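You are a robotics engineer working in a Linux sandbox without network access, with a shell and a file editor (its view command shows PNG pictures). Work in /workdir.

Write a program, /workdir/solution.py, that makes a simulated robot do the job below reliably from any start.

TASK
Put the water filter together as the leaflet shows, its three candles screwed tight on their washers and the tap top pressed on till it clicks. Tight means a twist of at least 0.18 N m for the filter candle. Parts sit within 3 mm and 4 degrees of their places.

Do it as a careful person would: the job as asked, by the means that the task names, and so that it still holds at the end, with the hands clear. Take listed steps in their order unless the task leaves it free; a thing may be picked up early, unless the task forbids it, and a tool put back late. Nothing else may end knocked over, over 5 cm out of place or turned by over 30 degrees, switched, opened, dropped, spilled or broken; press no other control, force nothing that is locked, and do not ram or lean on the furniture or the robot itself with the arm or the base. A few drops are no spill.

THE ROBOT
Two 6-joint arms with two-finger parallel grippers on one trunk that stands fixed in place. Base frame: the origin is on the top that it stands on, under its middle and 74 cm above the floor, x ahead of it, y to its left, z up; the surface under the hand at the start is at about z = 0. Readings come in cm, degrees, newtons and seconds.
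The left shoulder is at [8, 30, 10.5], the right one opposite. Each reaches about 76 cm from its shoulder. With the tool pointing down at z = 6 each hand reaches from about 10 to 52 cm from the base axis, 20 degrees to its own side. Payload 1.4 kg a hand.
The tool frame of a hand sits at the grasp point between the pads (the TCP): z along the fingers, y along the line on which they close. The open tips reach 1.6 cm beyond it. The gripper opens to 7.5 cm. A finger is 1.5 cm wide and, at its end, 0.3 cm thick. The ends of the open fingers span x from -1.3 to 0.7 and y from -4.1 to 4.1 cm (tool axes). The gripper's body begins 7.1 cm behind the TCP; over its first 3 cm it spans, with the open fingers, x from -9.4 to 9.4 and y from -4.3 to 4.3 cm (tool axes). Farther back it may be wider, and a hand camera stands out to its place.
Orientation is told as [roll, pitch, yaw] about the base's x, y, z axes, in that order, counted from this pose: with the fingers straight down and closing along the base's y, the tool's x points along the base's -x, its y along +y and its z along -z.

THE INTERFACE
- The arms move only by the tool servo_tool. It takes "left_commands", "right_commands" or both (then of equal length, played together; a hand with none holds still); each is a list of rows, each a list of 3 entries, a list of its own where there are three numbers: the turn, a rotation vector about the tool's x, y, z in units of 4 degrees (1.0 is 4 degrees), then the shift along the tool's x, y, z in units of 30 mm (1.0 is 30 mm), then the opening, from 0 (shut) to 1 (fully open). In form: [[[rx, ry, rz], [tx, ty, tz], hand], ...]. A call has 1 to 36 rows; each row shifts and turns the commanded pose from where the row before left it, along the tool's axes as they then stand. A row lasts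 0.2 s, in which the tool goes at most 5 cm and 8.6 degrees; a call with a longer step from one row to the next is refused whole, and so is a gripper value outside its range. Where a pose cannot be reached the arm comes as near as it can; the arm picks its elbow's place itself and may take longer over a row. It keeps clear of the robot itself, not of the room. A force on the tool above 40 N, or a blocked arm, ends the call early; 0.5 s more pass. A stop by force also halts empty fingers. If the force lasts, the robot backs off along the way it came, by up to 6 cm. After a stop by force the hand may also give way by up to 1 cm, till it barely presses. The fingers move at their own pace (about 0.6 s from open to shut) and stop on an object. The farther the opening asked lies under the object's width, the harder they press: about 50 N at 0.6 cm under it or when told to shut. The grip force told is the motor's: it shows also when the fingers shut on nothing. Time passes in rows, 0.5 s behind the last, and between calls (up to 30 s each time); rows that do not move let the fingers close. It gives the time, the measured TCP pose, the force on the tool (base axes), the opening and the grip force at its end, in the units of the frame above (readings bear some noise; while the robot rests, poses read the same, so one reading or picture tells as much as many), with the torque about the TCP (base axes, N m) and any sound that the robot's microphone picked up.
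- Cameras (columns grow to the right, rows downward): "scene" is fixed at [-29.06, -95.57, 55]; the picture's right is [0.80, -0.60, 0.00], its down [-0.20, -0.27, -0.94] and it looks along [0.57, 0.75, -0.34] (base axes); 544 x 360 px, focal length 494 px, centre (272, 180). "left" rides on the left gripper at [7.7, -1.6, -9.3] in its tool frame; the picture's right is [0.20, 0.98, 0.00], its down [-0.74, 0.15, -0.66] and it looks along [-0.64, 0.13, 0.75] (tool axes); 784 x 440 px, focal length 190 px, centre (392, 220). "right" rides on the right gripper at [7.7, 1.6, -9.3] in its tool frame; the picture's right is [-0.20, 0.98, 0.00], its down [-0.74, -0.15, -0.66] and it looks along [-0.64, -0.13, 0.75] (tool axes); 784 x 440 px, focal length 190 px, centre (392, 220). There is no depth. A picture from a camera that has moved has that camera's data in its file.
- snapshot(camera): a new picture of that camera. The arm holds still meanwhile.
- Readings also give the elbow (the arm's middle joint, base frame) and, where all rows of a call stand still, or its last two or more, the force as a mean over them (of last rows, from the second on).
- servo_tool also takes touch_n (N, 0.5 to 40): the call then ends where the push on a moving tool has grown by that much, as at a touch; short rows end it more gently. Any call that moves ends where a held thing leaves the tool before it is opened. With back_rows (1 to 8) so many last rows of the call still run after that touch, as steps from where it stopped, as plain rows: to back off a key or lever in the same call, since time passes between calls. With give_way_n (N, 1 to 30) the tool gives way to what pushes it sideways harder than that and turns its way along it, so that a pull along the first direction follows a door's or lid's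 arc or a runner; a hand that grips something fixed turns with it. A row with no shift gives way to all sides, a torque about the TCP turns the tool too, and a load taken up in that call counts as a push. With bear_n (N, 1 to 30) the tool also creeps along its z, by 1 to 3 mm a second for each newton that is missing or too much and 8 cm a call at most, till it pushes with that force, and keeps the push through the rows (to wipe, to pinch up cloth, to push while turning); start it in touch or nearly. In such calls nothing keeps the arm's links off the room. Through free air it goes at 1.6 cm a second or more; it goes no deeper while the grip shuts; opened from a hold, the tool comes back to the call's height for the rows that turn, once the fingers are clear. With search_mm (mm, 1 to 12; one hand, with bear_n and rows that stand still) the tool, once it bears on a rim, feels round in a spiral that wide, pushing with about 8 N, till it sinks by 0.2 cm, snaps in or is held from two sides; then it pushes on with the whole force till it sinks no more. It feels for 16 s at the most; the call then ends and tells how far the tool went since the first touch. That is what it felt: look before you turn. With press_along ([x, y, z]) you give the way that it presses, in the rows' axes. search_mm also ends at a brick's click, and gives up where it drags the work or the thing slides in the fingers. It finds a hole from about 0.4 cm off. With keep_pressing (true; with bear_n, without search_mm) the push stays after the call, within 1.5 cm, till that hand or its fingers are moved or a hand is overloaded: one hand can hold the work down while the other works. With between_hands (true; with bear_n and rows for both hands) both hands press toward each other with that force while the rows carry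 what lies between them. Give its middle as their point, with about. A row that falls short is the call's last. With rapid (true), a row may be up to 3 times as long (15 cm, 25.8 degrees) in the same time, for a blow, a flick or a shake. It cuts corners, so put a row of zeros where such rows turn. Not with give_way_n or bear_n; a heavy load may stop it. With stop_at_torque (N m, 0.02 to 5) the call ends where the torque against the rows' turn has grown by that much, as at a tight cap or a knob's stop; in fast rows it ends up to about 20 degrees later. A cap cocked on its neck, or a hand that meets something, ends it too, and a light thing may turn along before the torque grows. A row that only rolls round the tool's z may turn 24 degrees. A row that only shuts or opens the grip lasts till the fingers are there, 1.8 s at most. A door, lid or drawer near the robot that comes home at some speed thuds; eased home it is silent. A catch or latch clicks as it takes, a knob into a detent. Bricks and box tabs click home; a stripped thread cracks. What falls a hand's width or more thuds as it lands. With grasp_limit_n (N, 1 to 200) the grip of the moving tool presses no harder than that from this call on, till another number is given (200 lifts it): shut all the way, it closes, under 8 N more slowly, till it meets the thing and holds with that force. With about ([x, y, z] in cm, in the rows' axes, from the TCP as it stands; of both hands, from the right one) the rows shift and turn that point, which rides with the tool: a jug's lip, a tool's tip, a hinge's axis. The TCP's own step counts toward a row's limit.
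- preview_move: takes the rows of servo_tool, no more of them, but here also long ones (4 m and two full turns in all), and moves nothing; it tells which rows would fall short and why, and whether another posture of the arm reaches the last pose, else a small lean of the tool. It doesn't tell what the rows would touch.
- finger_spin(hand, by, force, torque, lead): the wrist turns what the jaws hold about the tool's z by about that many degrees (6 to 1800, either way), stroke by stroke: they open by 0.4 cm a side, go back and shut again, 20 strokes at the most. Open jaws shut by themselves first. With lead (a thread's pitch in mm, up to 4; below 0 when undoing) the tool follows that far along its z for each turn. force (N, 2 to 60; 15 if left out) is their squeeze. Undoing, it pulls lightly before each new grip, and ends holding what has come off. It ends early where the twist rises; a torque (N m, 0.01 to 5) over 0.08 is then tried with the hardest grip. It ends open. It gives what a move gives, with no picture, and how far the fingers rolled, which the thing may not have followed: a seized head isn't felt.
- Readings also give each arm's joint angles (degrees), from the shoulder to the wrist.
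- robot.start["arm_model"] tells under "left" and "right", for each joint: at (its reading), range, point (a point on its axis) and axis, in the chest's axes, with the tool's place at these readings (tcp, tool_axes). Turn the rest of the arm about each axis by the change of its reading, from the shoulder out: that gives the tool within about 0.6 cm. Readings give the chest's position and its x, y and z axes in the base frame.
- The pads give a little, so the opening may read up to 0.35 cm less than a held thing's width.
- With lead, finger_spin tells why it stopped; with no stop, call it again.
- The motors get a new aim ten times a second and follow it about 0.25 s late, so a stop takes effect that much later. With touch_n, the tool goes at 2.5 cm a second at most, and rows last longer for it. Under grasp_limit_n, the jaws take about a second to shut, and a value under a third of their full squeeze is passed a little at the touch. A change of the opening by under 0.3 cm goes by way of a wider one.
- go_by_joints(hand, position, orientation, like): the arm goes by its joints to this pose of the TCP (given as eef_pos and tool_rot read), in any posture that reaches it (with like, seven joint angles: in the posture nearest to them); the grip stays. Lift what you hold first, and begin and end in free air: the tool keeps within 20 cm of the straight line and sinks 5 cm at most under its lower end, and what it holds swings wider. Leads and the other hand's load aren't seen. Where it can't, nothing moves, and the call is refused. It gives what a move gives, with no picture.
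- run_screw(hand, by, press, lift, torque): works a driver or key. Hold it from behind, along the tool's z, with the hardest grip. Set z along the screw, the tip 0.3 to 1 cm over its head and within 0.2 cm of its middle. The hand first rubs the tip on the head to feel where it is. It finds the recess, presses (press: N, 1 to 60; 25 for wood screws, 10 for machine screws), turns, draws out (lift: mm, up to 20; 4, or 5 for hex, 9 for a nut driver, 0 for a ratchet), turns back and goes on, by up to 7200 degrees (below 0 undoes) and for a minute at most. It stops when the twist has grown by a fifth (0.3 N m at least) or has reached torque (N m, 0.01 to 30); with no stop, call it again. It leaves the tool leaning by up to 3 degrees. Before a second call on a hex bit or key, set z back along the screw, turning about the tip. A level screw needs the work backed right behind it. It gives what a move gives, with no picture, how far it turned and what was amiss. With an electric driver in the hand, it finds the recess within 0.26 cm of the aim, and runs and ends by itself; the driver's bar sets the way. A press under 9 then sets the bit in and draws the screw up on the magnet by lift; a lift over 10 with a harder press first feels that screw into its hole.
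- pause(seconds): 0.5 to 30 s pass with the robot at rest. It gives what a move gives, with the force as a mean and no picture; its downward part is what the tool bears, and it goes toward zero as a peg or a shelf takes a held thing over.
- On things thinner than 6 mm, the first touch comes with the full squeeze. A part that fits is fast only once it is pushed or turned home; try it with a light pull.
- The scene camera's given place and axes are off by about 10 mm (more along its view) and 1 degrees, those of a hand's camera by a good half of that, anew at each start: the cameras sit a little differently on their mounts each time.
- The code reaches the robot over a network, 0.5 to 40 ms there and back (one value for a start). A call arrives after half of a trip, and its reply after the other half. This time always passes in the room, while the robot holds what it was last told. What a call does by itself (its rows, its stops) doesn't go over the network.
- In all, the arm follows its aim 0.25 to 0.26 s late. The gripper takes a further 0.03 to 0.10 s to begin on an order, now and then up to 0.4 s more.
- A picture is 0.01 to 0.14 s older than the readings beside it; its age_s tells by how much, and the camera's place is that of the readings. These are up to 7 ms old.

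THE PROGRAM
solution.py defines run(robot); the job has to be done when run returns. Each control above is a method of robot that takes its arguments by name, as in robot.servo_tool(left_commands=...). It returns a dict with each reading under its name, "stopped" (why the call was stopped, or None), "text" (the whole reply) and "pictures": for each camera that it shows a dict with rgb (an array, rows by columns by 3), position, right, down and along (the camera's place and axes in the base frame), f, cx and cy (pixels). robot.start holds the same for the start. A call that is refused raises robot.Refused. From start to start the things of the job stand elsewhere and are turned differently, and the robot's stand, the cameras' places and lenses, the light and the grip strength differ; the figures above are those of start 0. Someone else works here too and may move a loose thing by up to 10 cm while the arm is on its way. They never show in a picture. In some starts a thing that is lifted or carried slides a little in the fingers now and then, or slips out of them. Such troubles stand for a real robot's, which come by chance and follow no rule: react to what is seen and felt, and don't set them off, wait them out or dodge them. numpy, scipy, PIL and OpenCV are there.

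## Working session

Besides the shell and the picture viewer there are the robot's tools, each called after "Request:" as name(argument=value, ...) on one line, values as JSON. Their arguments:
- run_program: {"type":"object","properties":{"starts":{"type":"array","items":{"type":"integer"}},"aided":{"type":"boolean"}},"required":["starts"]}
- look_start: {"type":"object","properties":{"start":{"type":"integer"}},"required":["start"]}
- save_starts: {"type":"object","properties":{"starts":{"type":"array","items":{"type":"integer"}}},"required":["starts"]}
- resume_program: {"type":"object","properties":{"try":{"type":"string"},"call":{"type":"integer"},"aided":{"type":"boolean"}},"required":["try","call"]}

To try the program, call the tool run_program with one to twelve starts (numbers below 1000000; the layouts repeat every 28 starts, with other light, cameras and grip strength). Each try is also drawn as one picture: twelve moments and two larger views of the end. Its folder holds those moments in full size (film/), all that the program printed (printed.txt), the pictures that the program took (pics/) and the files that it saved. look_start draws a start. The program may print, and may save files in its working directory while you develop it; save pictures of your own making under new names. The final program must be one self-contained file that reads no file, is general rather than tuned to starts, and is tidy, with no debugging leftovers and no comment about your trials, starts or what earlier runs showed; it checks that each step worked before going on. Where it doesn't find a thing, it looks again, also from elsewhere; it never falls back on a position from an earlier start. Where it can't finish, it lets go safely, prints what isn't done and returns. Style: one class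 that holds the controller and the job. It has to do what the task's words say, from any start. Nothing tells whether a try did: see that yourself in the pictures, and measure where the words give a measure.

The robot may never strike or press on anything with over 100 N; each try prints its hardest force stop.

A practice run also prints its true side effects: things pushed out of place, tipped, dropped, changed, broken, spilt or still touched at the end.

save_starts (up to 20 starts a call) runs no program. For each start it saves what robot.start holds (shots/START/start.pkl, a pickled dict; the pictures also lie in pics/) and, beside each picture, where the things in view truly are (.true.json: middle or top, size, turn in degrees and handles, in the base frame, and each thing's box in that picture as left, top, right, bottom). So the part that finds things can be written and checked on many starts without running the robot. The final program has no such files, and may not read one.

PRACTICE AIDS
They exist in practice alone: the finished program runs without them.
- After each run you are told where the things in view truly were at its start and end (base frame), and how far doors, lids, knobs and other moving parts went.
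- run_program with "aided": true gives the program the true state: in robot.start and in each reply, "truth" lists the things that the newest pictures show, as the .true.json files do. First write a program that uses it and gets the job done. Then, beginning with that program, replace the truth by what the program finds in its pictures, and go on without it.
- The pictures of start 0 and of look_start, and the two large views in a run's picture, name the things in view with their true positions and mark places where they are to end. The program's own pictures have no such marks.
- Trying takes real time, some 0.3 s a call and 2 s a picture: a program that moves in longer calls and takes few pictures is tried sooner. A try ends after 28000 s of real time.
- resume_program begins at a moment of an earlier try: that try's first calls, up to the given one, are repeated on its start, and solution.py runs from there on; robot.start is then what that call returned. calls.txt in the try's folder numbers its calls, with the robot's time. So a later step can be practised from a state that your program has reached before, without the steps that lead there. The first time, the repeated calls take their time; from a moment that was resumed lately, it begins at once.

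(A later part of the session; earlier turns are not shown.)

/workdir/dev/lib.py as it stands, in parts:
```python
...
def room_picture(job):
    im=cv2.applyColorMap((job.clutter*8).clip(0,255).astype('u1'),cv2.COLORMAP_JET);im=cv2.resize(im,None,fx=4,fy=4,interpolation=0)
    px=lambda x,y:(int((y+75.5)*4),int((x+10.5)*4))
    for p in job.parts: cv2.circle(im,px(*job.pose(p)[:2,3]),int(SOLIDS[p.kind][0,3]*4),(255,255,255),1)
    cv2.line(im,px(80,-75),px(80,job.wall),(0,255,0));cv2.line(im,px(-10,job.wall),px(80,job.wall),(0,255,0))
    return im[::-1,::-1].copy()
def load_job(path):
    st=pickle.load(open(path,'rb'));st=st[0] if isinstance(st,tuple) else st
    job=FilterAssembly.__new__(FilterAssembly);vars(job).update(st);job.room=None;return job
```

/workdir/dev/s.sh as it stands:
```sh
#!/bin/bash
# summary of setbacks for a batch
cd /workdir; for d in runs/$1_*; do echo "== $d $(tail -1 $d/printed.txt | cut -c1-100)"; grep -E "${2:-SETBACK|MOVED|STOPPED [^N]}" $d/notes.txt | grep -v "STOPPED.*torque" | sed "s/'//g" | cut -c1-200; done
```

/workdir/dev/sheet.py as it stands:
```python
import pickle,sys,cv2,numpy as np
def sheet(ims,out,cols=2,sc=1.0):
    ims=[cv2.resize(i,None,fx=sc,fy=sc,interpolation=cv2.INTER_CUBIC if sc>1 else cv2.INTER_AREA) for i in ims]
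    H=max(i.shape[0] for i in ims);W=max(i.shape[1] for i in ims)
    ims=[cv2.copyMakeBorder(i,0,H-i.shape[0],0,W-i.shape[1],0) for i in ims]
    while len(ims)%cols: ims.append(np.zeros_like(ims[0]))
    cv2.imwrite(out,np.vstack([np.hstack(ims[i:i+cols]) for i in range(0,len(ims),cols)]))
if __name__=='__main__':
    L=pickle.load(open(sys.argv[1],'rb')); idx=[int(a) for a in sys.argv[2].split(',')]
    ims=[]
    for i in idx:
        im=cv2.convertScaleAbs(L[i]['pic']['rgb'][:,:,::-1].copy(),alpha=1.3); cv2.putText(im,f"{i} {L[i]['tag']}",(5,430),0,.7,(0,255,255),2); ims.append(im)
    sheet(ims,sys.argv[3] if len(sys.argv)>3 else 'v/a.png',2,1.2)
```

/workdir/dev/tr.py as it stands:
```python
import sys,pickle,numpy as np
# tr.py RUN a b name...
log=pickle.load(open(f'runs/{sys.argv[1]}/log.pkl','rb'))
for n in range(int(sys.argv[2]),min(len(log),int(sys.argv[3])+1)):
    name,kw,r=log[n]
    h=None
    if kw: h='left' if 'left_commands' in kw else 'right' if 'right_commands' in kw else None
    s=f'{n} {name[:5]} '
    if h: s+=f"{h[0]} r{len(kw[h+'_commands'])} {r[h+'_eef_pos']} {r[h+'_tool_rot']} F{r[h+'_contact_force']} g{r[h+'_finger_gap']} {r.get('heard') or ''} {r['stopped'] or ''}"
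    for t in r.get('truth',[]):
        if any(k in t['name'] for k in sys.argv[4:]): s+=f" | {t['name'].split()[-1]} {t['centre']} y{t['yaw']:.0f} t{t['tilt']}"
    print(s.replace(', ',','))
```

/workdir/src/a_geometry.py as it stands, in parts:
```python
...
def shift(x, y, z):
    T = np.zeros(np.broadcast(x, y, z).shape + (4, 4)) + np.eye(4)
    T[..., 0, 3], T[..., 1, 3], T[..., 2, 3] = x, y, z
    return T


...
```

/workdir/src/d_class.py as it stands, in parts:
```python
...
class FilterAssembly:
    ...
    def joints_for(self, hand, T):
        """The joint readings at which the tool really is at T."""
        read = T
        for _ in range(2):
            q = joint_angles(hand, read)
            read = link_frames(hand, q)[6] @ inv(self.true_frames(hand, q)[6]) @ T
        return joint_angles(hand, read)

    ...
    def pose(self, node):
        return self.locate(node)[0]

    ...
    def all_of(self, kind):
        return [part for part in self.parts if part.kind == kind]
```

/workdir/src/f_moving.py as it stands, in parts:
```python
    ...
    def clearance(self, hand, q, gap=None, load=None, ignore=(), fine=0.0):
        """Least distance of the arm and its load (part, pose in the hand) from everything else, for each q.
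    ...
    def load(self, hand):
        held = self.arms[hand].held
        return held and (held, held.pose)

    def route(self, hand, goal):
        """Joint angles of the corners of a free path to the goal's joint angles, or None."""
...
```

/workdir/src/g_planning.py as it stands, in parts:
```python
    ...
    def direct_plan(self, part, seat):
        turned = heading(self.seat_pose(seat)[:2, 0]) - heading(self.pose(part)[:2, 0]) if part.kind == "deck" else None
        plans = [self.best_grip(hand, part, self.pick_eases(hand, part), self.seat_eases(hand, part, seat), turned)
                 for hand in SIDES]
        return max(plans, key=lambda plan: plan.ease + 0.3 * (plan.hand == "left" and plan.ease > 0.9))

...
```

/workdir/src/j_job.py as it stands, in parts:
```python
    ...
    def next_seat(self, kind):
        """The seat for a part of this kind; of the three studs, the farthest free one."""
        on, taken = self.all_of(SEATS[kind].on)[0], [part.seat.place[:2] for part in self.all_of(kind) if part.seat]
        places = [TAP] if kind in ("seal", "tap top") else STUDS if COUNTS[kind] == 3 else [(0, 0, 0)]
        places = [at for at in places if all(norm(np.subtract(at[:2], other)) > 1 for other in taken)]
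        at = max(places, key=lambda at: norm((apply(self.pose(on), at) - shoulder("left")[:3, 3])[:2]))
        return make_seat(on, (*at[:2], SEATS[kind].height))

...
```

```bash
cd /workdir; dev/s.sh 024 "SETBACK|MOVED|TIPPED|MISHAP|STOPPED [^N]|HEARD [^Ns]" | cut -c1-190
```

```text
== runs/024_start10 Not fitted: candle, tank, lid, strainer, cap (the candle is nowhere to be seen).
28 MISHAP tank None n16 sh0.73 col0.94 sur1 ok -> n64 sh0.93 col0.95 sur3 ok [-0.   -0.01 -0.13] [-0.2  0.3  0.1]
175 TIPPED {name: filter candle, centre: [47.0, 16.5, 4.9], size: [4.8, 4.8, 8.4], yaw: 162.0, tilt: 31, foot_top_z: [-0.4, 10.1]}
175 SETBACK the candle has slipped out of the fingers [place, fetch, pick, settle, slide, play]
176 TIPPED {name: filter candle, centre: [49.8, 17.6, 2.3], size: [4.8, 4.8, 8.4], yaw: 106.0, tilt: 91, foot_top_z: [-1.1, 5.8]}
260 MISHAP candle left n101 sh0.54 col0.92 sur24 BAD -> n106 sh0.84 col0.97 sur1 ok [-0.05 -0.23 -0.5 ] [-1.6  0.3  0. ]
293 SETBACK the candle is nowhere to be seen [place, search]
321 SETBACK the candle is nowhere to be seen [place, search]
349 SETBACK the candle is nowhere to be seen [place, search]
377 SETBACK the candle is nowhere to be seen [place, search]
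405 SETBACK the candle is nowhere to be seen [place, search]
433 SETBACK the candle is nowhere to be seen [place, search]
461 SETBACK the candle is nowhere to be seen [place, search]
489 SETBACK the candle is nowhere to be seen [place, search]
517 SETBACK the candle is nowhere to be seen [place, search]
545 SETBACK the candle is nowhere to be seen [place, search]
== runs/024_start11 The water filter is put together.
20 MOVED water filter base [39.7, 0.0, 8.8] [45.7, 5.6, 8.8] -90.0 -91.0 0 ([25.38, 35.09, 35.26], [52.8, -11.06, 12.84])
79 SETBACK no free path for the left hand [place, hover, come_near, go]
127 MISHAP lid None n15 sh0.67 col0.97 sur1 ok -> n17 sh0.94 col1.00 sur0 ok [0.26 0.16 0.02] [ 0.  -0.1  0. ]
200 SETBACK the left hand was held up [place, fetch, pick, settle, insist_on_arrival]
242 SETBACK the left hand was held up [place, fetch, pick, settle, insist_on_arrival]
244 SETBACK no free path for the left hand [place, hover, come_near, go]
293 MISHAP strainer left n38 sh0.60 col1.00 sur3 BAD -> n37 sh0.76 col0.99 sur2 ok [ 0.    0.13 -0.12] [ 2.9 -0.7  0. ]
== runs/024_start12 The water filter is put together.
5 MOVED water filter base [41.8, 4.8, 8.8] [46.4, 10.2, 8.8] -94.0 -95.0 0 ([12.85, 6.6, 24.47], [39.92, -29.74, 23.32])
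187 SETBACK the left hand was held up [place, fetch, pick, settle, insist_on_arrival]
189 SETBACK no free path for the left hand [place, hover, come_near, go]
254 SETBACK the left hand was held up [place, fetch, pick, settle, insist_on_arrival]
256 SETBACK no free path for the left hand [place, hover, come_near, go]
258 SETBACK no free path for the left hand [place, hover, come_near, go]
277 SETBACK the left hand was held up [place, fetch, pick, settle, insist_on_arrival]
281 SETBACK the tank is not where it was [place, hover, come_near, confirm]
292 SETBACK the tank needs another grip [place]
303 SETBACK the left hand was held up [place, fetch, pick, settle, insist_on_arrival]
305 MISHAP tank left n91 sh0.83 col1.00 sur12 ok -> n91 sh0.85 col0.99 sur9 ok [-0.24  0.1  -0.02] [-0.4 -0.2 -2.2]
307 MISHAP tank left n89 sh0.30 col1.00 sur16 BAD -> n94 sh0.76 col1.00 sur1 ok [ 0.65  0.33 -0.2 ] [ 1.7 -3.5  0. ]
331 SETBACK the left hand was held up [place, fetch, pick, settle, insist_on_arrival]
337 SETBACK the base is not where it was [place, insert, line_up, confirm]
365 SETBACK the strainer is not where it was [place, hover, come_near, confirm]
== runs/024_start13 The water filter is put together.
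76 MISHAP deck left n163 sh0.22 col0.99 sur8 m101:0.11 BAD -> n147 sh0.94 col1.00 sur9 m86:0.95 ok [-0.03  0.04 -0.41] [ 0.1 -0.2  4.4]
137 MISHAP base None n53 sh0.67 col0.80 sur5 ok -> n57 sh0.85 col0.80 sur2 ok [0.11 0.97 0.04] [ 0.1  0.  -0.4]
146 SETBACK the base is not where it was [place, hover, come_near, confirm]
152 TIPPED {name: sealing washer, centre: [28.0, 42.1, 12.5], size: [3.7, 3.5, 0.8], yaw: 165.0, tilt: 33, foot_top_z: [10.8, 14.2]}
158 TIPPED {name: sealing washer, centre: [21.1, 7.5, 16.4], size: [3.7, 3.5, 0.8], yaw: 80.0, tilt: 24, foot_top_z: [15.0, 17.8]}
159 TIPPED {name: sealing washer, centre: [18.8, 8.8, 12.7], size: [3.7, 3.5, 0.8], yaw: 75.0, tilt: 33, foot_top_z: [11.0, 14.4]}
225 SETBACK the right hand was held up [place, fetch, pick, settle, insist_on_arrival]
257 SETBACK the left hand was held up [place, fetch, pick, settle, insist_on_arrival]
259 SETBACK no free path for the left hand [place, hover, come_near, go]
261 SETBACK no free path for the left hand [place, hover, come_near, go]
280 SETBACK the left hand was held up [place, fetch, pick, settle, insist_on_arrival]
282 SETBACK no free path for the left hand [place, hover, come_near, go]
== runs/024_start15 The water filter is put together.
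145 MISHAP strainer None n82 sh0.91 col0.97 sur13 ok -> n80 sh0.91 col0.97 sur10 ok [-0.17 -0.13 -0.16] [-0.2  0.6 -0.2]
220 SETBACK the right hand was held up [place, fetch, pick, settle, insist_on_arrival]
247 SETBACK the left hand was held up [place, fetch, pick, settle, insist_on_arrival]
249 SETBACK no free path for the left hand [place, hover, come_near, go]
271 SETBACK the left hand was held up [place, fetch, pick, settle, insist_on_arrival]
279 SETBACK the base is not where it was [place, insert, line_up, confirm]
302 SETBACK the left hand was held up [place, fetch, pick, settle, insist_on_arrival]
341 SETBACK the cap needs another grip [place]
== runs/024_start16 Not fitted: seal, tap top, deck, washer, washer, washer, candle, candle, candle, tank, lid, strainer
18 SETBACK no free path for the left hand [place, fetch, pick, come_near, go]
20 SETBACK no free path for the left hand [place, fetch, pick, come_near, go]
22 SETBACK no free path for the left hand [place, fetch, pick, come_near, go]
24 SETBACK no free path for the left hand [place, fetch, pick, come_near, go]
26 SETBACK no free path for the left hand [place, fetch, pick, come_near, go]
28 SETBACK no free path for the left hand [place, fetch, pick, come_near, go]
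30 SETBACK no free path for the left hand [place, fetch, pick, come_near, go]
32 SETBACK no free path for the left hand [place, fetch, pick, come_near, go]
34 SETBACK no free path for the left hand [place, fetch, pick, come_near, go]
36 SETBACK no free path for the left hand [place, fetch, pick, come_near, go]
== runs/024_start8 The water filter is put together.
8 MISHAP tap top None n21 sh0.00 col0.00 sur0 BAD -> n17 sh0.88 col0.83 sur17 ok [-0.49  4.08 -0.64] [ 1.4  0.8 -2.9]
16 MISHAP candle None n55 sh0.90 col0.93 sur18 ok -> n57 sh0.88 col0.91 sur8 ok [-0.47  0.57 -0.02] [ 1.8 -1.2  0.3]
16 MISHAP washer None n33 sh1.00 col0.96 sur17 ok -> n39 sh1.00 col0.97 sur2 ok [-0.33  0.6   0.1 ] [ 0.4 -1.1 -0. ]
51 MISHAP washer None n22 sh0.09 col0.60 sur0 BAD -> n22 sh1.00 col0.99 sur8 ok [-0.81  1.89 -0.25] [ 0.8  0.4 -0.6]
51 MISHAP tap top None n14 sh0.13 col0.38 sur2 BAD -> n15 sh1.00 col0.91 sur7 ok [-0.4   1.88 -0.2 ] [ 0.5 -0.2 -0.4]
55 MISHAP candle None n86 sh0.79 col0.97 sur19 ok -> n85 sh0.79 col0.98 sur13 ok [ 0.12  0.26 -0.34] [0.3 0.5 0.4]
102 MISHAP lid None n72 sh0.88 col0.98 sur16 ok -> n73 sh0.87 col0.98 sur1 ok [-0.19  0.32 -0.06] [ 0.1 -0.   0. ]
104 MISHAP washer None n12 sh0.27 col0.57 sur2 BAD -> n10 sh1.00 col1.00 sur1 ok [ 0.42 -0.62 -0.  ] [-0.  0.  0.]
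127 MISHAP washer None n21 sh1.00 col0.95 sur18 ok -> n21 sh1.00 col0.96 sur1 ok [-0.21 -0.45 -0.06] [-0.3  0.2  0. ]
259 SETBACK the left hand was held up [place, fetch, pick, settle, insist_on_arrival]
287 SETBACK the left hand was held up [place, fetch, pick, settle, insist_on_arrival]
293 SETBACK the base is not where it was [place, insert, line_up, confirm]
313 SETBACK the left hand was held up [place, fetch, pick, insist_on_arrival]
319 MISHAP strainer None n100 sh0.95 col1.00 sur16 ok -> n100 sh0.95 col1.00 sur1 ok [0.08 0.19 0.01] [ 0.1 -0.4  0. ]
== runs/024_start9 The water filter is put together.
96 SETBACK the base is not where it was [place, insert, line_up, confirm]
140 MISHAP base None n20 sh0.52 col0.85 sur6 BAD -> n33 sh0.70 col0.85 sur4 ok [-0.09 -0.07 -0.1 ] [-0.1  0.2 -0. ]
193 SETBACK the right hand was held up [place, fetch, pick, settle, insist_on_arrival]
259 SETBACK the left hand was held up [place, fetch, pick, settle, insist_on_arrival]
288 SETBACK the left hand was held up [place, fetch, pick, settle, insist_on_arrival]
290 MISHAP lid left n68 sh0.93 col0.92 sur16 ok -> n67 sh0.98 col0.92 sur10 ok [ 0.28 -0.17  0.05] [-0.4  0.3  0.1]
305 MISHAP cap None n87 sh0.83 col0.93 sur30 BAD -> n88 sh0.85 col0.94 sur14 ok [0.08 0.28 0.27] [-0.8 -0.4  0.3]
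305 SETBACK the strainer is not where it was [place, fetch, pick, confirm]
307 MISHAP strainer None n94 sh0.73 col1.00 sur14 ok -> n93 sh0.76 col1.00 sur0 ok [0.24 0.24 0.  ] [ 0.1  0.1 -0. ]
307 SETBACK no free path for the left hand [place, fetch, pick, park, go]
309 MISHAP cap None n56 sh0.98 col0.93 sur15 ok -> n56 sh0.97 col0.92 sur2 ok [-0.06 -0.34 -0.09] [ 0.3 -0.1  0.5]
309 MISHAP strainer None n65 sh0.84 col1.00 sur13 ok -> n64 sh0.85 col1.00 sur1 ok [-0.41 -0.2  -0.04] [ 0.2  0.1 -0. ]
313 MISHAP cap None n87 sh0.85 col0.89 sur19 ok -> n87 sh0.84 col0.91 sur4 ok [0.09 0.3  0.09] [-0.6 -0.1  0.1]
318 SETBACK the left hand was held up [place, fetch, pick, settle, insist_on_arrival]
358 MISHAP cap None n60 sh0.98 col0.89 sur13 ok -> n60 sh0.98 col0.89 sur3 ok [-0.11 -0.17  0.01] [-0.  -0.6 -0.1]
```

```bash
cd /workdir; grep -h -B3 "held up" runs/024_start{8,11,12,13}/notes.txt | grep -E "shut|MISS" | cut -c1-120 | head -24; echo; grep -h MISS runs/024*/notes.txt | awk '{print $3}' | sort -n | uniq -c | awk '{printf "%s:%s ",$2,$1}'; echo; sed -n '/^16[0-9] /,/^18[0-9] /p' runs/024_start10/notes.txt | cut -c1-200 | head -30; python3 dev/tr.py 024_start10 170 178 "filter candle" | cut -c1-260
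```

```text
258 shut 0.4 50.8 [-0.7, -0.4, 0.5] tip 9.29 [([55.4, 29.0, 5.6], 0)]
259 MISS 1.82 [-0.8, -0.2, -1.9]
286 shut 0.38 51.0 [-0.4, -1.1, 0.5] tip 1.56 [([30.5, -25.8, 1.5], 0)]
287 MISS 1.7 [1.3, -0.5, -1.2]
309 MISS 0.62 [-1.8, 3.4, -0.1]
311 MISS 0.7 [-1.7, 0.4, 0.6]
199 shut 2.69 52.2 [0.7, 0.4, 0.6] tip 6.97 [([27.7, -15.8, 4.2], 0)]
200 MISS 1.49 [-0.7, 1.6, -1.7]
241 shut 0.4 52.3 [0.0, 0.0, 0.0] tip 9.21 [([53.2, 24.5, 5.7], 1)]
242 MISS 1.87 [0.7, 0.2, -1.7]
186 shut 2.71 51.9 [-0.1, 0.6, 1.3] tip 6.97 [([22.8, -7.6, 4.2], 0)]
187 MISS 1.37 [0.6, 0.4, -2.5]
253 shut 0.39 52.7 [0.4, 0.7, 2.1] tip 9.29 [([55.1, 28.9, 5.6], 0)]
254 MISS 1.83 [1.1, 0.1, -2.1]
276 shut 0.38 52.0 [-0.4, -0.5, 0.7] tip 9.25 [([45.9, 33.3, 5.7], 1)]
277 MISS 1.54 [0.5, -0.4, -1.3]
302 shut 0.37 52.3 [0.1, -0.2, 0.1] tip 9.36 [([28.0, -2.8, 5.6], 0)]
303 MISS 1.5 [-0.2, 0.6, -1.8]
330 shut 0.4 52.0 [-0.5, 0.6, 1.0] tip 1.51 [([30.5, -25.7, 1.4], 0)]
331 MISS 1.9 [-0.2, -0.4, -0.7]
224 shut 2.69 57.9 [0.1, 0.3, 0.9] tip 7.09 [([16.6, 23.4, 4.2], 0)]
225 MISS 1.76 [0.0, 0.2, -2.1]
256 shut 0.35 58.1 [0.1, -0.4, 0.4] tip 9.32 [([57.2, 40.3, 5.6], 0)]
257 MISS 1.88 [-1.0, 0.1, -3.1]

0.61:5 0.62:4 0.63:1 0.65:1 0.66:2 0.67:2 0.68:1 0.69:3 0.7:4 0.72:1 0.73:2 0.75:2 0.77:2 0.78:1 0.79:1 0.81:2 0.82:2 0.83:2 0.84:3 0.85:3 0.86:2 0.87:1 0.88:1 0.89:2 0.91:1 0.92:3 0.93:1 0.94:1 0.95:2 0.97:2 0.98:2 1.02:1 1.03:3 1.04:1 1.05:1 1.07:1 1.1:4 1.13:1 1.15:2 1.23:2 1.26:4 1.29:1 1.3:1 1.36:1 1.37:1 1.49:1 1.5:2 1.54:2 1.57:2 1.63:1 1.7:1 1.76:1 1.82:1 1.83:1 1.87:1 1.88:1 1.9:1 1.95:2 1.96:1 
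161 lower washer est [ 0.02 -0.07  0.6 ] [ 0.4  0.1 -0. ] sig [0.06 0.07 0.07] true [-0.08  0.06  0.6 ] 2 0 F [-0.8, -0.9, -0.1] 0.7 0
162 lower washer est [-0.06 -0.08 -0.03] [-0.3 -0.1 -0. ] sig [0.07 0.08 0.07] true [-0.08  0.06 -0.  ] 1 0 F [-0.5, 0.6, 2.7] -0.35 0
166 look left deck n87 sh0.95 col1.00 sur0 m30:0.90 ok; washer n17 sh1.00 col1.00 sur0 ok; washer n21 sh1.00 col0.99 sur0 ok; washer n21 sh1.00 col1.00 sur0 ok
166 seated washer est [ 0.03 -0.05 -0.03] [-0.1 -0.1  0. ] sig [0.05 0.13 0.13] true [-0.08  0.06 -0.  ] 0 0 F [-0.4, 0.8, -0.5]
checkpoint 6 call 166
166 STEP candle t 252.0 cpu 25
166 plan candle [44.  16.6  0. ] left 1.73 tilt 48 yaw -20 
168 look left 
170 look left deck n23 sh0.47 col1.00 sur0 BAD; candle n108 sh0.90 col0.97 sur1 ok
172 look left deck n22 sh0.43 col1.00 sur0 BAD; candle n127 sh0.78 col0.96 sur1 ok; cap n15 sh0.80 col0.53 sur1 BAD
174 shut 2.69 58.9 [0.3, 0.0, 0.0] tip 7.06 [([44.8, 15.6, 4.2], 0)]
175 TIPPED {'name': 'filter candle', 'centre': [47.0, 16.5, 4.9], 'size': [4.8, 4.8, 8.4], 'yaw': 162.0, 'tilt': 31, 'foot_top_z': [-0.4, 10.1]}
175 SETBACK the candle has slipped out of the fingers ['place', 'fetch', 'pick', 'settle', 'slide', 'play']
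checkpoint s175 call 175
176 TIPPED {'name': 'filter candle', 'centre': [49.8, 17.6, 2.3], 'size': [4.8, 4.8, 8.4], 'yaw': 106.0, 'tilt': 91, 'foot_top_z': [-1.1, 5.8]}
178 look left candle n92 sh0.08 col0.44 sur3 BAD
180 look left candle n58 sh0.18 col0.54 sur7 BAD
170 snaps  | candle [21.1,5.8,4.2] y-50 t0 | candle [44.8,15.6,4.2] y166 t0 | candle [25.3,14.0,4.2] y-65 t0
171 servo l r4 [44.12,15.19,10.01] [-1.9,-51.6,-17.9] F[-0.3,0.1,0.7] g4.32   | candle [21.1,5.8,4.2] y-50 t0 | candle [44.8,15.6,4.2] y166 t0 | candle [25.3,14.0,4.2] y-65 t0
172 snaps  | candle [21.1,5.8,4.2] y-50 t0 | candle [44.8,15.6,4.2] y166 t0 | candle [25.3,14.0,4.2] y-65 t0
173 servo l r1 [44.17,15.22,9.73] [-1.7,-51.4,-18.0] F[-0.7,-0.1,0.3] g4.32   | candle [21.1,5.8,4.2] y-50 t0 | candle [44.8,15.6,4.2] y166 t0 | candle [25.3,14.0,4.2] y-65 t0
174 servo l r1 [44.12,15.12,9.79] [-1.9,-51.4,-17.9] F[0.3,0.0,0.0] g2.69   | candle [21.1,5.8,4.2] y-50 t0 | candle [44.8,15.6,4.2] y166 t0 | candle [25.3,14.0,4.2] y-65 t0
175 servo l r5 [43.85,15.38,13.08] [-1.7,-49.8,-17.9] F[0.1,0.0,-0.2] g1.73   | candle [21.1,5.8,4.2] y-50 t0 | candle [47.0,16.5,4.9] y162 t31 | candle [25.3,14.0,4.2] y-65 t0
176 servo l r1 [44.06,15.3,13.34] [-1.8,-50.4,-17.9] F[-0.2,0.3,0.1] g3.24   | candle [21.1,5.8,4.2] y-50 t0 | candle [49.8,17.6,2.3] y106 t91 | candle [25.3,14.0,4.2] y-65 t0
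177 servo l r4 [41.35,16.41,15.62] [-2.1,-49.9,-17.7] F[-0.2,-0.4,-0.3] g3.24   | candle [21.1,5.8,4.2] y-50 t0 | candle [49.8,17.6,2.3] y106 t91 | candle [25.3,14.0,4.2] y-65 t0
178 snaps  | candle [21.1,5.8,4.2] y-50 t0 | candle [49.8,17.6,2.3] y106 t91 | candle [25.3,14.0,4.2] y-65 t0
```

```bash
cd /workdir; tail -32 runs/024_start16/notes.txt | cut -c1-160 | head -12; for r in 8:293 9:96 13:146 15:279 12:337 12:365 12:281 9:305; do grep -E "^${r#*:} look" runs/024_start${r%:*}/notes.txt | cut -c1-330; done; cat dev/ov.py
```

```text
22 plan seal [55.7 47.5 -0. ] left 1.4 tilt 36 yaw 80 
22 SETBACK no free path for the left hand ['place', 'fetch', 'pick', 'come_near', 'go']
checkpoint s22 call 22
24 look left 
24 plan seal [55.7 47.5 -0. ] left 1.4 tilt 36 yaw 80 
24 SETBACK no free path for the left hand ['place', 'fetch', 'pick', 'come_near', 'go']
checkpoint s24 call 24
26 look left 
26 plan seal [55.7 47.5 -0. ] left 1.4 tilt 36 yaw 80 
26 SETBACK no free path for the left hand ['place', 'fetch', 'pick', 'come_near', 'go']
checkpoint s26 call 26
28 look left 
293 look left lid n80 sh0.92 col1.00 sur2 ok; tank n54 sh0.42 col0.98 sur0 BAD
96 look left base n52 sh0.42 col1.00 sur1 m8:1.00 BAD; deck n114 sh0.84 col1.00 sur2 m63:0.85 ok
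146 look left base n86 sh0.00 col0.88 sur0 m14:0.00 BAD; washer n26 sh0.96 col1.00 sur0 ok; washer n30 sh0.83 col0.98 sur31 BAD; washer n11 sh0.14 col0.80 sur1 BAD; deck n85 sh0.21 col0.95 sur2 m40:0.20 BAD
279 look left lid n79 sh0.89 col0.99 sur1 ok; tank n53 sh0.41 col1.00 sur2 BAD; candle n8 sh0.36 col0.85 sur0 BAD
337 look left tank n61 sh0.39 col1.00 sur0 BAD; lid n80 sh0.89 col0.99 sur0 ok
365 look left tank n10 sh0.33 col0.92 sur1 BAD; lid n122 sh0.98 col0.97 sur1 ok; strainer n23 sh0.36 col1.00 sur2 BAD
281 look left tank n113 sh0.39 col1.00 sur41 BAD
305 look left cap n88 sh0.85 col0.94 sur14 ok; strainer n46 sh0.43 col1.00 sur16 BAD; base n38 sh0.56 col1.00 sur6 BAD
import sys,cv2
from sheet import sheet
# ov.py RUN n1,n2,RUN2:n3 [all|box]
run=sys.argv[1];box=[int(a) for a in sys.argv[3].split(',')] if len(sys.argv)>3 and ',' in sys.argv[3] else [0,0,1568,880] if len(sys.argv)>3 else [380,100,1180,640]
ims=[]
for n in sys.argv[2].split(','):
    if ':' in n: run,n=n.split(':')
    im=cv2.imread(f'runs/{run}/o{int(n):04d}.jpg')[box[1]:box[3],box[0]:box[2]].copy();cv2.putText(im,run[4:]+' '+n,(5,25),0,.8,(0,255,255),2);ims.append(im)
sheet(ims,'v/a.png',2,min(1,900/(box[2]-box[0])))
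```

```bash
cd /workdir; python3 dev/ov.py 024_start8 293,024_start9:96,024_start13:146,024_start12:365,281,024_start9:305 300,60,1260,700
```

```text
(no output)
```

View /workdir/v/a.png

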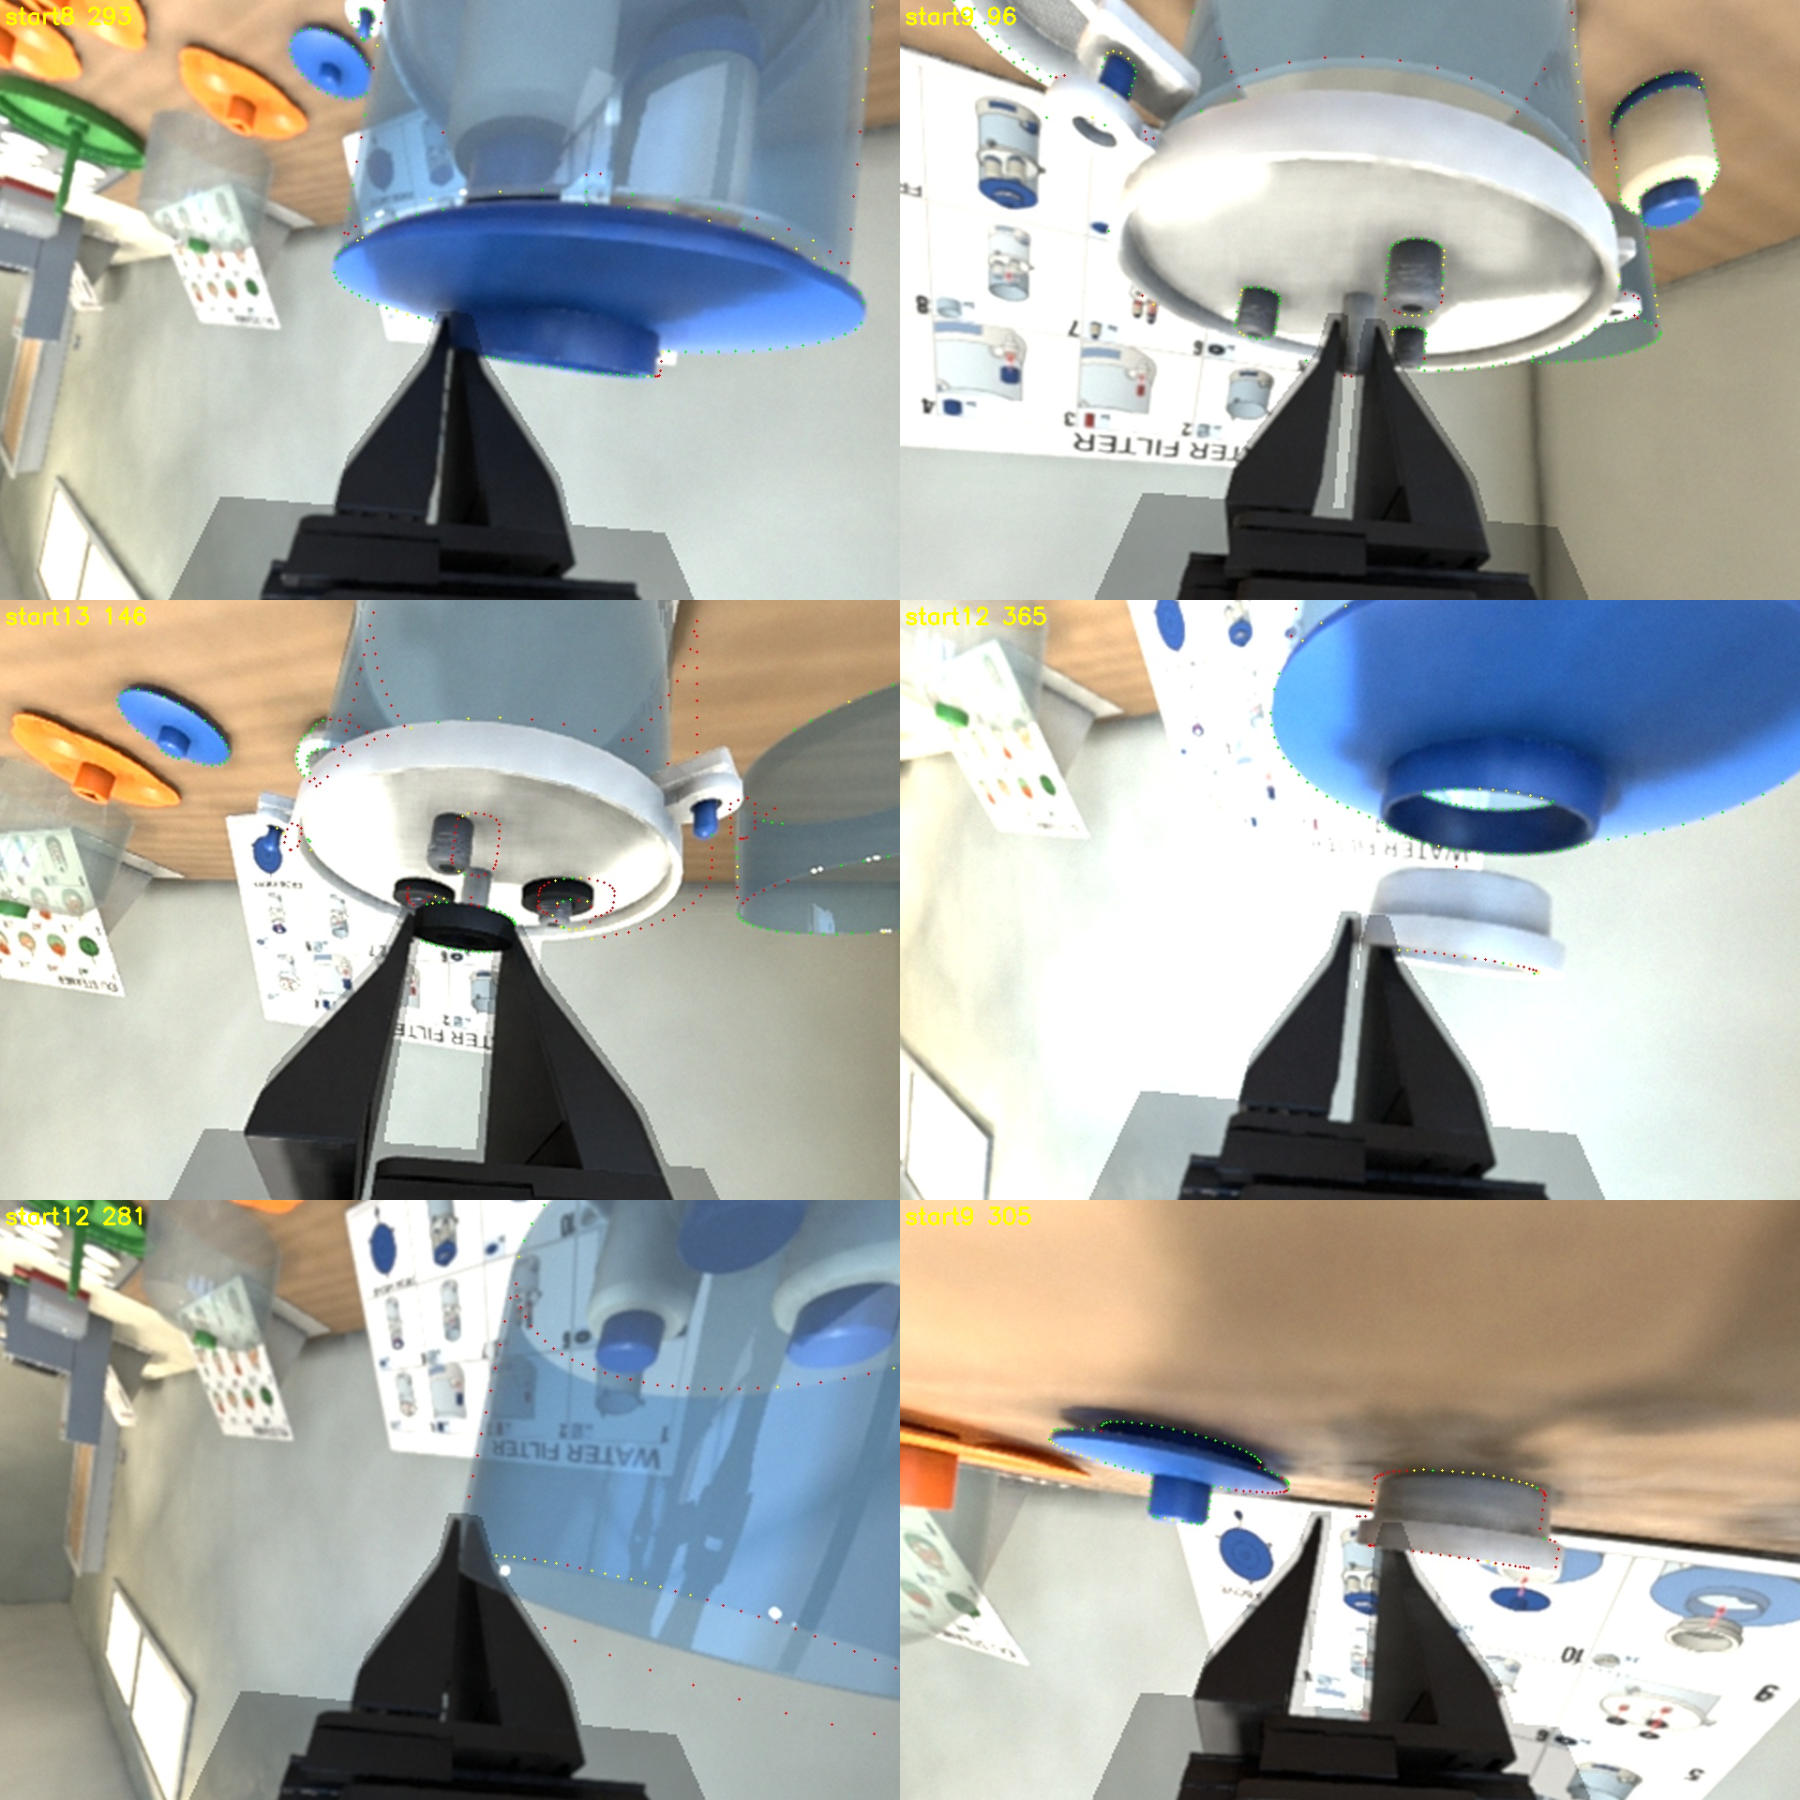

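```bash
cd /workdir; grep -n -E "slipped|shut|STEP" runs/021_start2/notes.txt | sed -n 1,16p | cut -c1-140; for n in $(grep slipped runs/021_start2/notes.txt | cut -d' ' -f1); do python3 dev/tr.py 021_start2 $((n-2)) $((n+2)) "candle deck" | cut -c1-200; done; python3 - <<'E'
import pickle
for r,ns in (('024_start10',[175]),('021_start2',None)):
    L=pickle.load(open(f'/workdir/runs/{r}/log.pkl','rb'))
    for i,(n,k,x) in enumerate(L):
        if x.get('stopped') and 'torque' not in x['stopped'] or ns and i in ns: print(r,i,x['stopped'],x.get('heard'),x['text'][:300].replace('\n',' | '))
E
python3 dev/tr.py 024_start10 256 262 "filter candle" | cut -c1-250;  python3 dev/tr.py 024_start13 73 77 "candle deck" | cut -c1-250; python3 dev/tr.py 024_start12 276 282 "upper tank" | cut -c1-250
```

```text
12:16 STEP seal t 31.5 cpu 5
17:25 shut 1.17 52.4 [-0.1, 0.2, 0.0] [([24.8, 16.9, 1.3], 0)]
27:37 STEP tap top t 60.6 cpu 8
32:46 shut 2.94 52.7 [0.5, 0.6, 1.1] [([41.5, -0.1, 1.6], 0)]
47:63 STEP deck t 96.0 cpu 11
52:72 shut 1.35 51.8 [-0.4, 0.3, -0.3] [([25.6, 45.6, 2.1], 0)]
55:75 SETBACK the deck has slipped out of the fingers ['fit', 'hover', 'come_near', 'go', 'play']
62:87 shut 1.32 52.0 [0.3, 0.8, 0.5] [([34.6, 40.6, 2.1], 0)]
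63:88 SETBACK the deck has slipped out of the fingers ['fit', 'fetch', 'pick', 'settle', 'slide', 'play']
69:98 shut 1.32 52.1 [-0.6, 0.2, -0.1] [([34.2, 40.5, 2.1], 0)]
79:110 STEP washer t 151.1 cpu 16
84:118 shut 3.51 52.2 [-0.2, 1.1, 1.4] [([24.4, 26.8, 0.4], 0)]
94:130 STEP washer t 175.4 cpu 19
99:138 shut 3.56 51.8 [0.0, 0.0, 2.2] [([20.5, 6.1, 0.4], 0)]
112:154 STEP washer t 205.7 cpu 22
117:162 shut 3.51 51.8 [0.8, 1.0, -0.4] [([24.1, 12.4, 0.5], 0)]
73 servo l r4 [25.63,45.19,7.34] [0.1,-23.5,21.0] F[-0.8,-0.4,-3.0] g1.31   | deck [25.1,45.3,5.3] y52 t1
74 snaps  | deck [25.1,45.3,5.3] y52 t1
75 servo l r20 [39.39,32.76,22.77] [-0.5,-24.9,5.7] F[0.1,1.0,0.7] g0.0  stopped in row 11 (left hand): the held thing left the tool; the commanded pose is now the measured one | deck [34.6,40.6,2.1] 
76 servo l r1 [39.34,32.76,22.79] [-0.4,-24.8,5.7] F[-0.9,-0.7,-0.9] g1.48   | deck [34.6,40.6,2.1] y41 t0
77 servo l r5 [37.36,32.6,26.14] [-0.4,-24.6,5.7] F[0.2,0.0,-0.4] g1.48   | deck [34.6,40.6,2.1] y41 t0
86 servo l r1 [35.0,40.25,4.01] [0.3,-24.5,0.9] F[0.7,0.3,0.9] g3.21   | deck [34.6,40.6,2.1] y41 t0
87 servo l r1 [34.99,40.28,4.01] [0.3,-24.5,0.9] F[0.3,0.8,0.5] g1.32   | deck [34.6,40.6,2.1] y41 t0
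88 servo l r4 [34.98,40.34,7.76] [0.3,-24.4,0.9] F[0.0,-0.6,0.0] g0.01   | deck [34.2,40.5,2.1] y39 t0
89 servo l r1 [34.94,40.31,7.79] [0.3,-24.3,0.9] F[-0.7,0.0,-1.2] g1.52   | deck [34.2,40.5,2.1] y39 t0
90 servo l r4 [33.75,40.31,11.26] [0.2,-23.6,1.1] F[-0.1,0.4,-1.9] g1.52   | deck [34.2,40.5,2.1] y39 t0
024_start10 175 None None time_s: 263.9 | left_eef_pos: [43.85, 15.38, 13.08] | left_tool_rot: [-1.7, -49.8, -17.9] | left_contact_force: [0.1, 0.0, -0.2] | left_torque: [0.0, 0.02, 0.01] | left_finger_gap: 1.73 | left_grip_force: 0.2 | left_joint angles: [21.2, -3.7, 0.0, 118.7, 15.2, 90.8, 2.2] | left_elbow: [6.48, 29.79, 36.62] | right_eef
021_start2 75 stopped in row 11 (left hand): the held thing left the tool; the commanded pose is now the measured one None time_s: 116.1 | left_eef_pos: [39.39, 32.76, 22.77] | left_tool_rot: [-0.5, -24.9, 5.7] | left_contact_force: [0.1, 1.0, 0.7] | left_torque: [0.01, 0.0, 0.0] | left_finger_gap: 0.0 | left_grip_force: 39.9 | left_joint angles: [-4.9, 4.4, 0.0, 76.9, 73.7, 89.9, 0.7] | left_elbow: [10.18, 30.26, 36.75] | right_eef_pos:
256 servo l r1 [20.74,5.16,9.35] [2.0,-41.5,-101.0] F[0.3,0.1,0.6] g2.69   | candle [21.1,5.8,4.2] y-49 t0 | candle [49.8,17.6,2.3] y106 t91 | candle [43.7,-3.7,22.0] y-28 t0
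257 servo l r5 [20.59,5.44,12.57] [0.7,-40.4,-100.0] F[0.1,-0.3,-1.8] g2.69   | candle [20.8,6.2,7.4] y-49 t1 | candle [49.8,17.6,2.3] y106 t91 | candle [43.7,-3.7,22.0] y-28 t0
258 snaps  | candle [20.8,6.2,7.4] y-49 t1 | candle [49.8,17.6,2.3] y106 t91 | candle [43.7,-3.7,22.0] y-28 t0
259 servo l r27 [42.71,3.0,30.02] [-2.3,-43.5,-31.2] F[-0.1,-0.3,-1.1] g2.68   | candle [43.2,3.4,24.0] y17 t1 | candle [49.8,17.6,2.3] y106 t91 | candle [43.7,-3.7,22.0] y-28 t0
260 snaps  | candle [43.2,3.4,24.0] y17 t1 | candle [49.8,17.6,2.3] y106 t91 | candle [43.7,-3.7,22.0] y-28 t0
261 servo l r2 [43.18,2.85,28.74] [-2.3,-41.3,-31.1] F[-2.2,1.5,-3.9] g2.68   | candle [43.6,3.5,22.7] y17 t1 | candle [49.8,17.6,2.3] y106 t91 | candle [43.7,-3.7,22.0] y-28 t0
262 snaps  | candle [43.6,3.5,22.7] y17 t1 | candle [49.8,17.6,2.3] y106 t91 | candle [43.7,-3.7,22.0] y-28 t0
73 servo l r4 [24.78,46.82,7.23] [-0.2,-26.4,50.9] F[0.0,0.3,-2.1] g1.28   | deck [25.6,46.0,5.3] y-129 t2
74 snaps  | deck [25.6,46.0,5.3] y-129 t2
75 servo l r28 [41.18,15.18,22.5] [-0.6,-27.7,-29.3] F[-0.4,-1.1,-1.6] g1.29   | deck [41.0,14.5,20.4] y155 t0
76 snaps  | deck [41.0,14.5,20.4] y155 t0
77 servo l r2 [41.3,14.92,21.39] [-0.9,-27.5,-33.7] F[1.2,-0.3,0.2] g1.29   | deck [41.0,14.1,19.2] y150 t1
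276 servo l r1 [45.03,25.75,9.27] [0.2,-55.8,-11.6] F[-0.4,-0.5,0.7] g0.38   | tank [45.9,33.3,5.7] y180 t1
277 servo l r4 [44.59,25.66,11.83] [-0.8,-53.3,-10.7] F[0.5,-0.4,-1.3] g0.38   | tank [45.3,33.3,8.2] y180 t3
278 servo l r4 [41.79,25.9,14.07] [-2.1,-44.7,-9.6] F[-0.3,0.3,-1.4] g0.38   | tank [41.8,33.6,10.3] y180 t11
279 snaps  | tank [41.8,33.6,10.3] y180 t11
280 servo l r27 [43.56,5.47,35.53] [-6.7,-53.3,-41.0] F[-1.4,0.2,-3.8] g0.33   | tank [48.4,10.1,31.2] y144 t2
281 snaps  | tank [48.4,10.1,31.2] y144 t2
282 servo l r4 [41.34,7.43,37.48] [-9.0,-64.0,-38.9] F[0.5,0.1,0.7] g0.33   | tank [46.7,11.3,33.5] y144 t12
```

```bash
cd /workdir; cat > dev/t18.py <<'E'
from lib import *
job=load_job('runs/024_start16/ck_s18.pkl')
print(job.wall,[(p.kind,job.pose(p)[:2,3].round()) for p in job.parts])
seat=job.next_seat('seal');part=job.all_of('seal')[0]
plan=job.direct_plan(part,seat);print(plan.ease,plan.hand)
h=plan.hand;arm=job.arms[h];arm.gap=2.9
goal=shift(*job.pose(part)[:3,3]+[0,0,2.9])@plan.grip
stops=[shift(0,0,up)@goal@shift(0,0,-back) for up,back in ((6,5),(3,7),(0,9),(9,0),(0,5),(0,0))]
q=job.joints_for(h,np.array(stops));print(q,job.clearance(h,q));print(arm.q,job.clearance(h,arm.q[None]),job.arms['right'].q)
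for k in (0,5):
    t=time.time();print(job.route(h,q[k]),time.time()-t)
cv2.imwrite('v/a.png',room_picture(job))
E
python3 dev/t18.py
```

```text
78 [('base', array([41., 36.])), ('deck', array([33., 65.])), ('candle', array([13., 49.])), ('candle', array([21., 49.])), ('candle', array([13., 58.])), ('lid', array([31.,  5.])), ('tap top', array([35., 20.])), ('washer', array([19., 18.])), ('washer', array([19., 25.])), ('cap', array([48.,  5.])), ('strainer', array([48., 19.])), ('washer', array([16., 35.])), ('seal', array([56., 47.])), ('tank', array([58., 61.]))]
1.4019927260826106 left
[[  8.69  57.32  13.76  95.02 -32.26 -65.39]
 [  7.39  58.4   13.76  94.78 -32.55 -66.9 ]
 [  6.07  59.54  13.76  94.52 -32.82 -68.45]
 [ 11.86  58.78  13.76  91.55 -31.47 -61.74]
 [  8.72  51.49  37.43  77.2  -32.25 -65.36]
 [ 11.91  51.75  46.45  65.92 -31.45 -61.68]] [-6.61 -6.47 -6.31 -4.53  1.4   2.24]
[32.02 24.92 58.96 76.06 19.23 40.3 ] [4.] [-40.8  -30.    80.07  78.03  -0.72  -0.25]
None 0.028157949447631836
None 0.887467622756958
```

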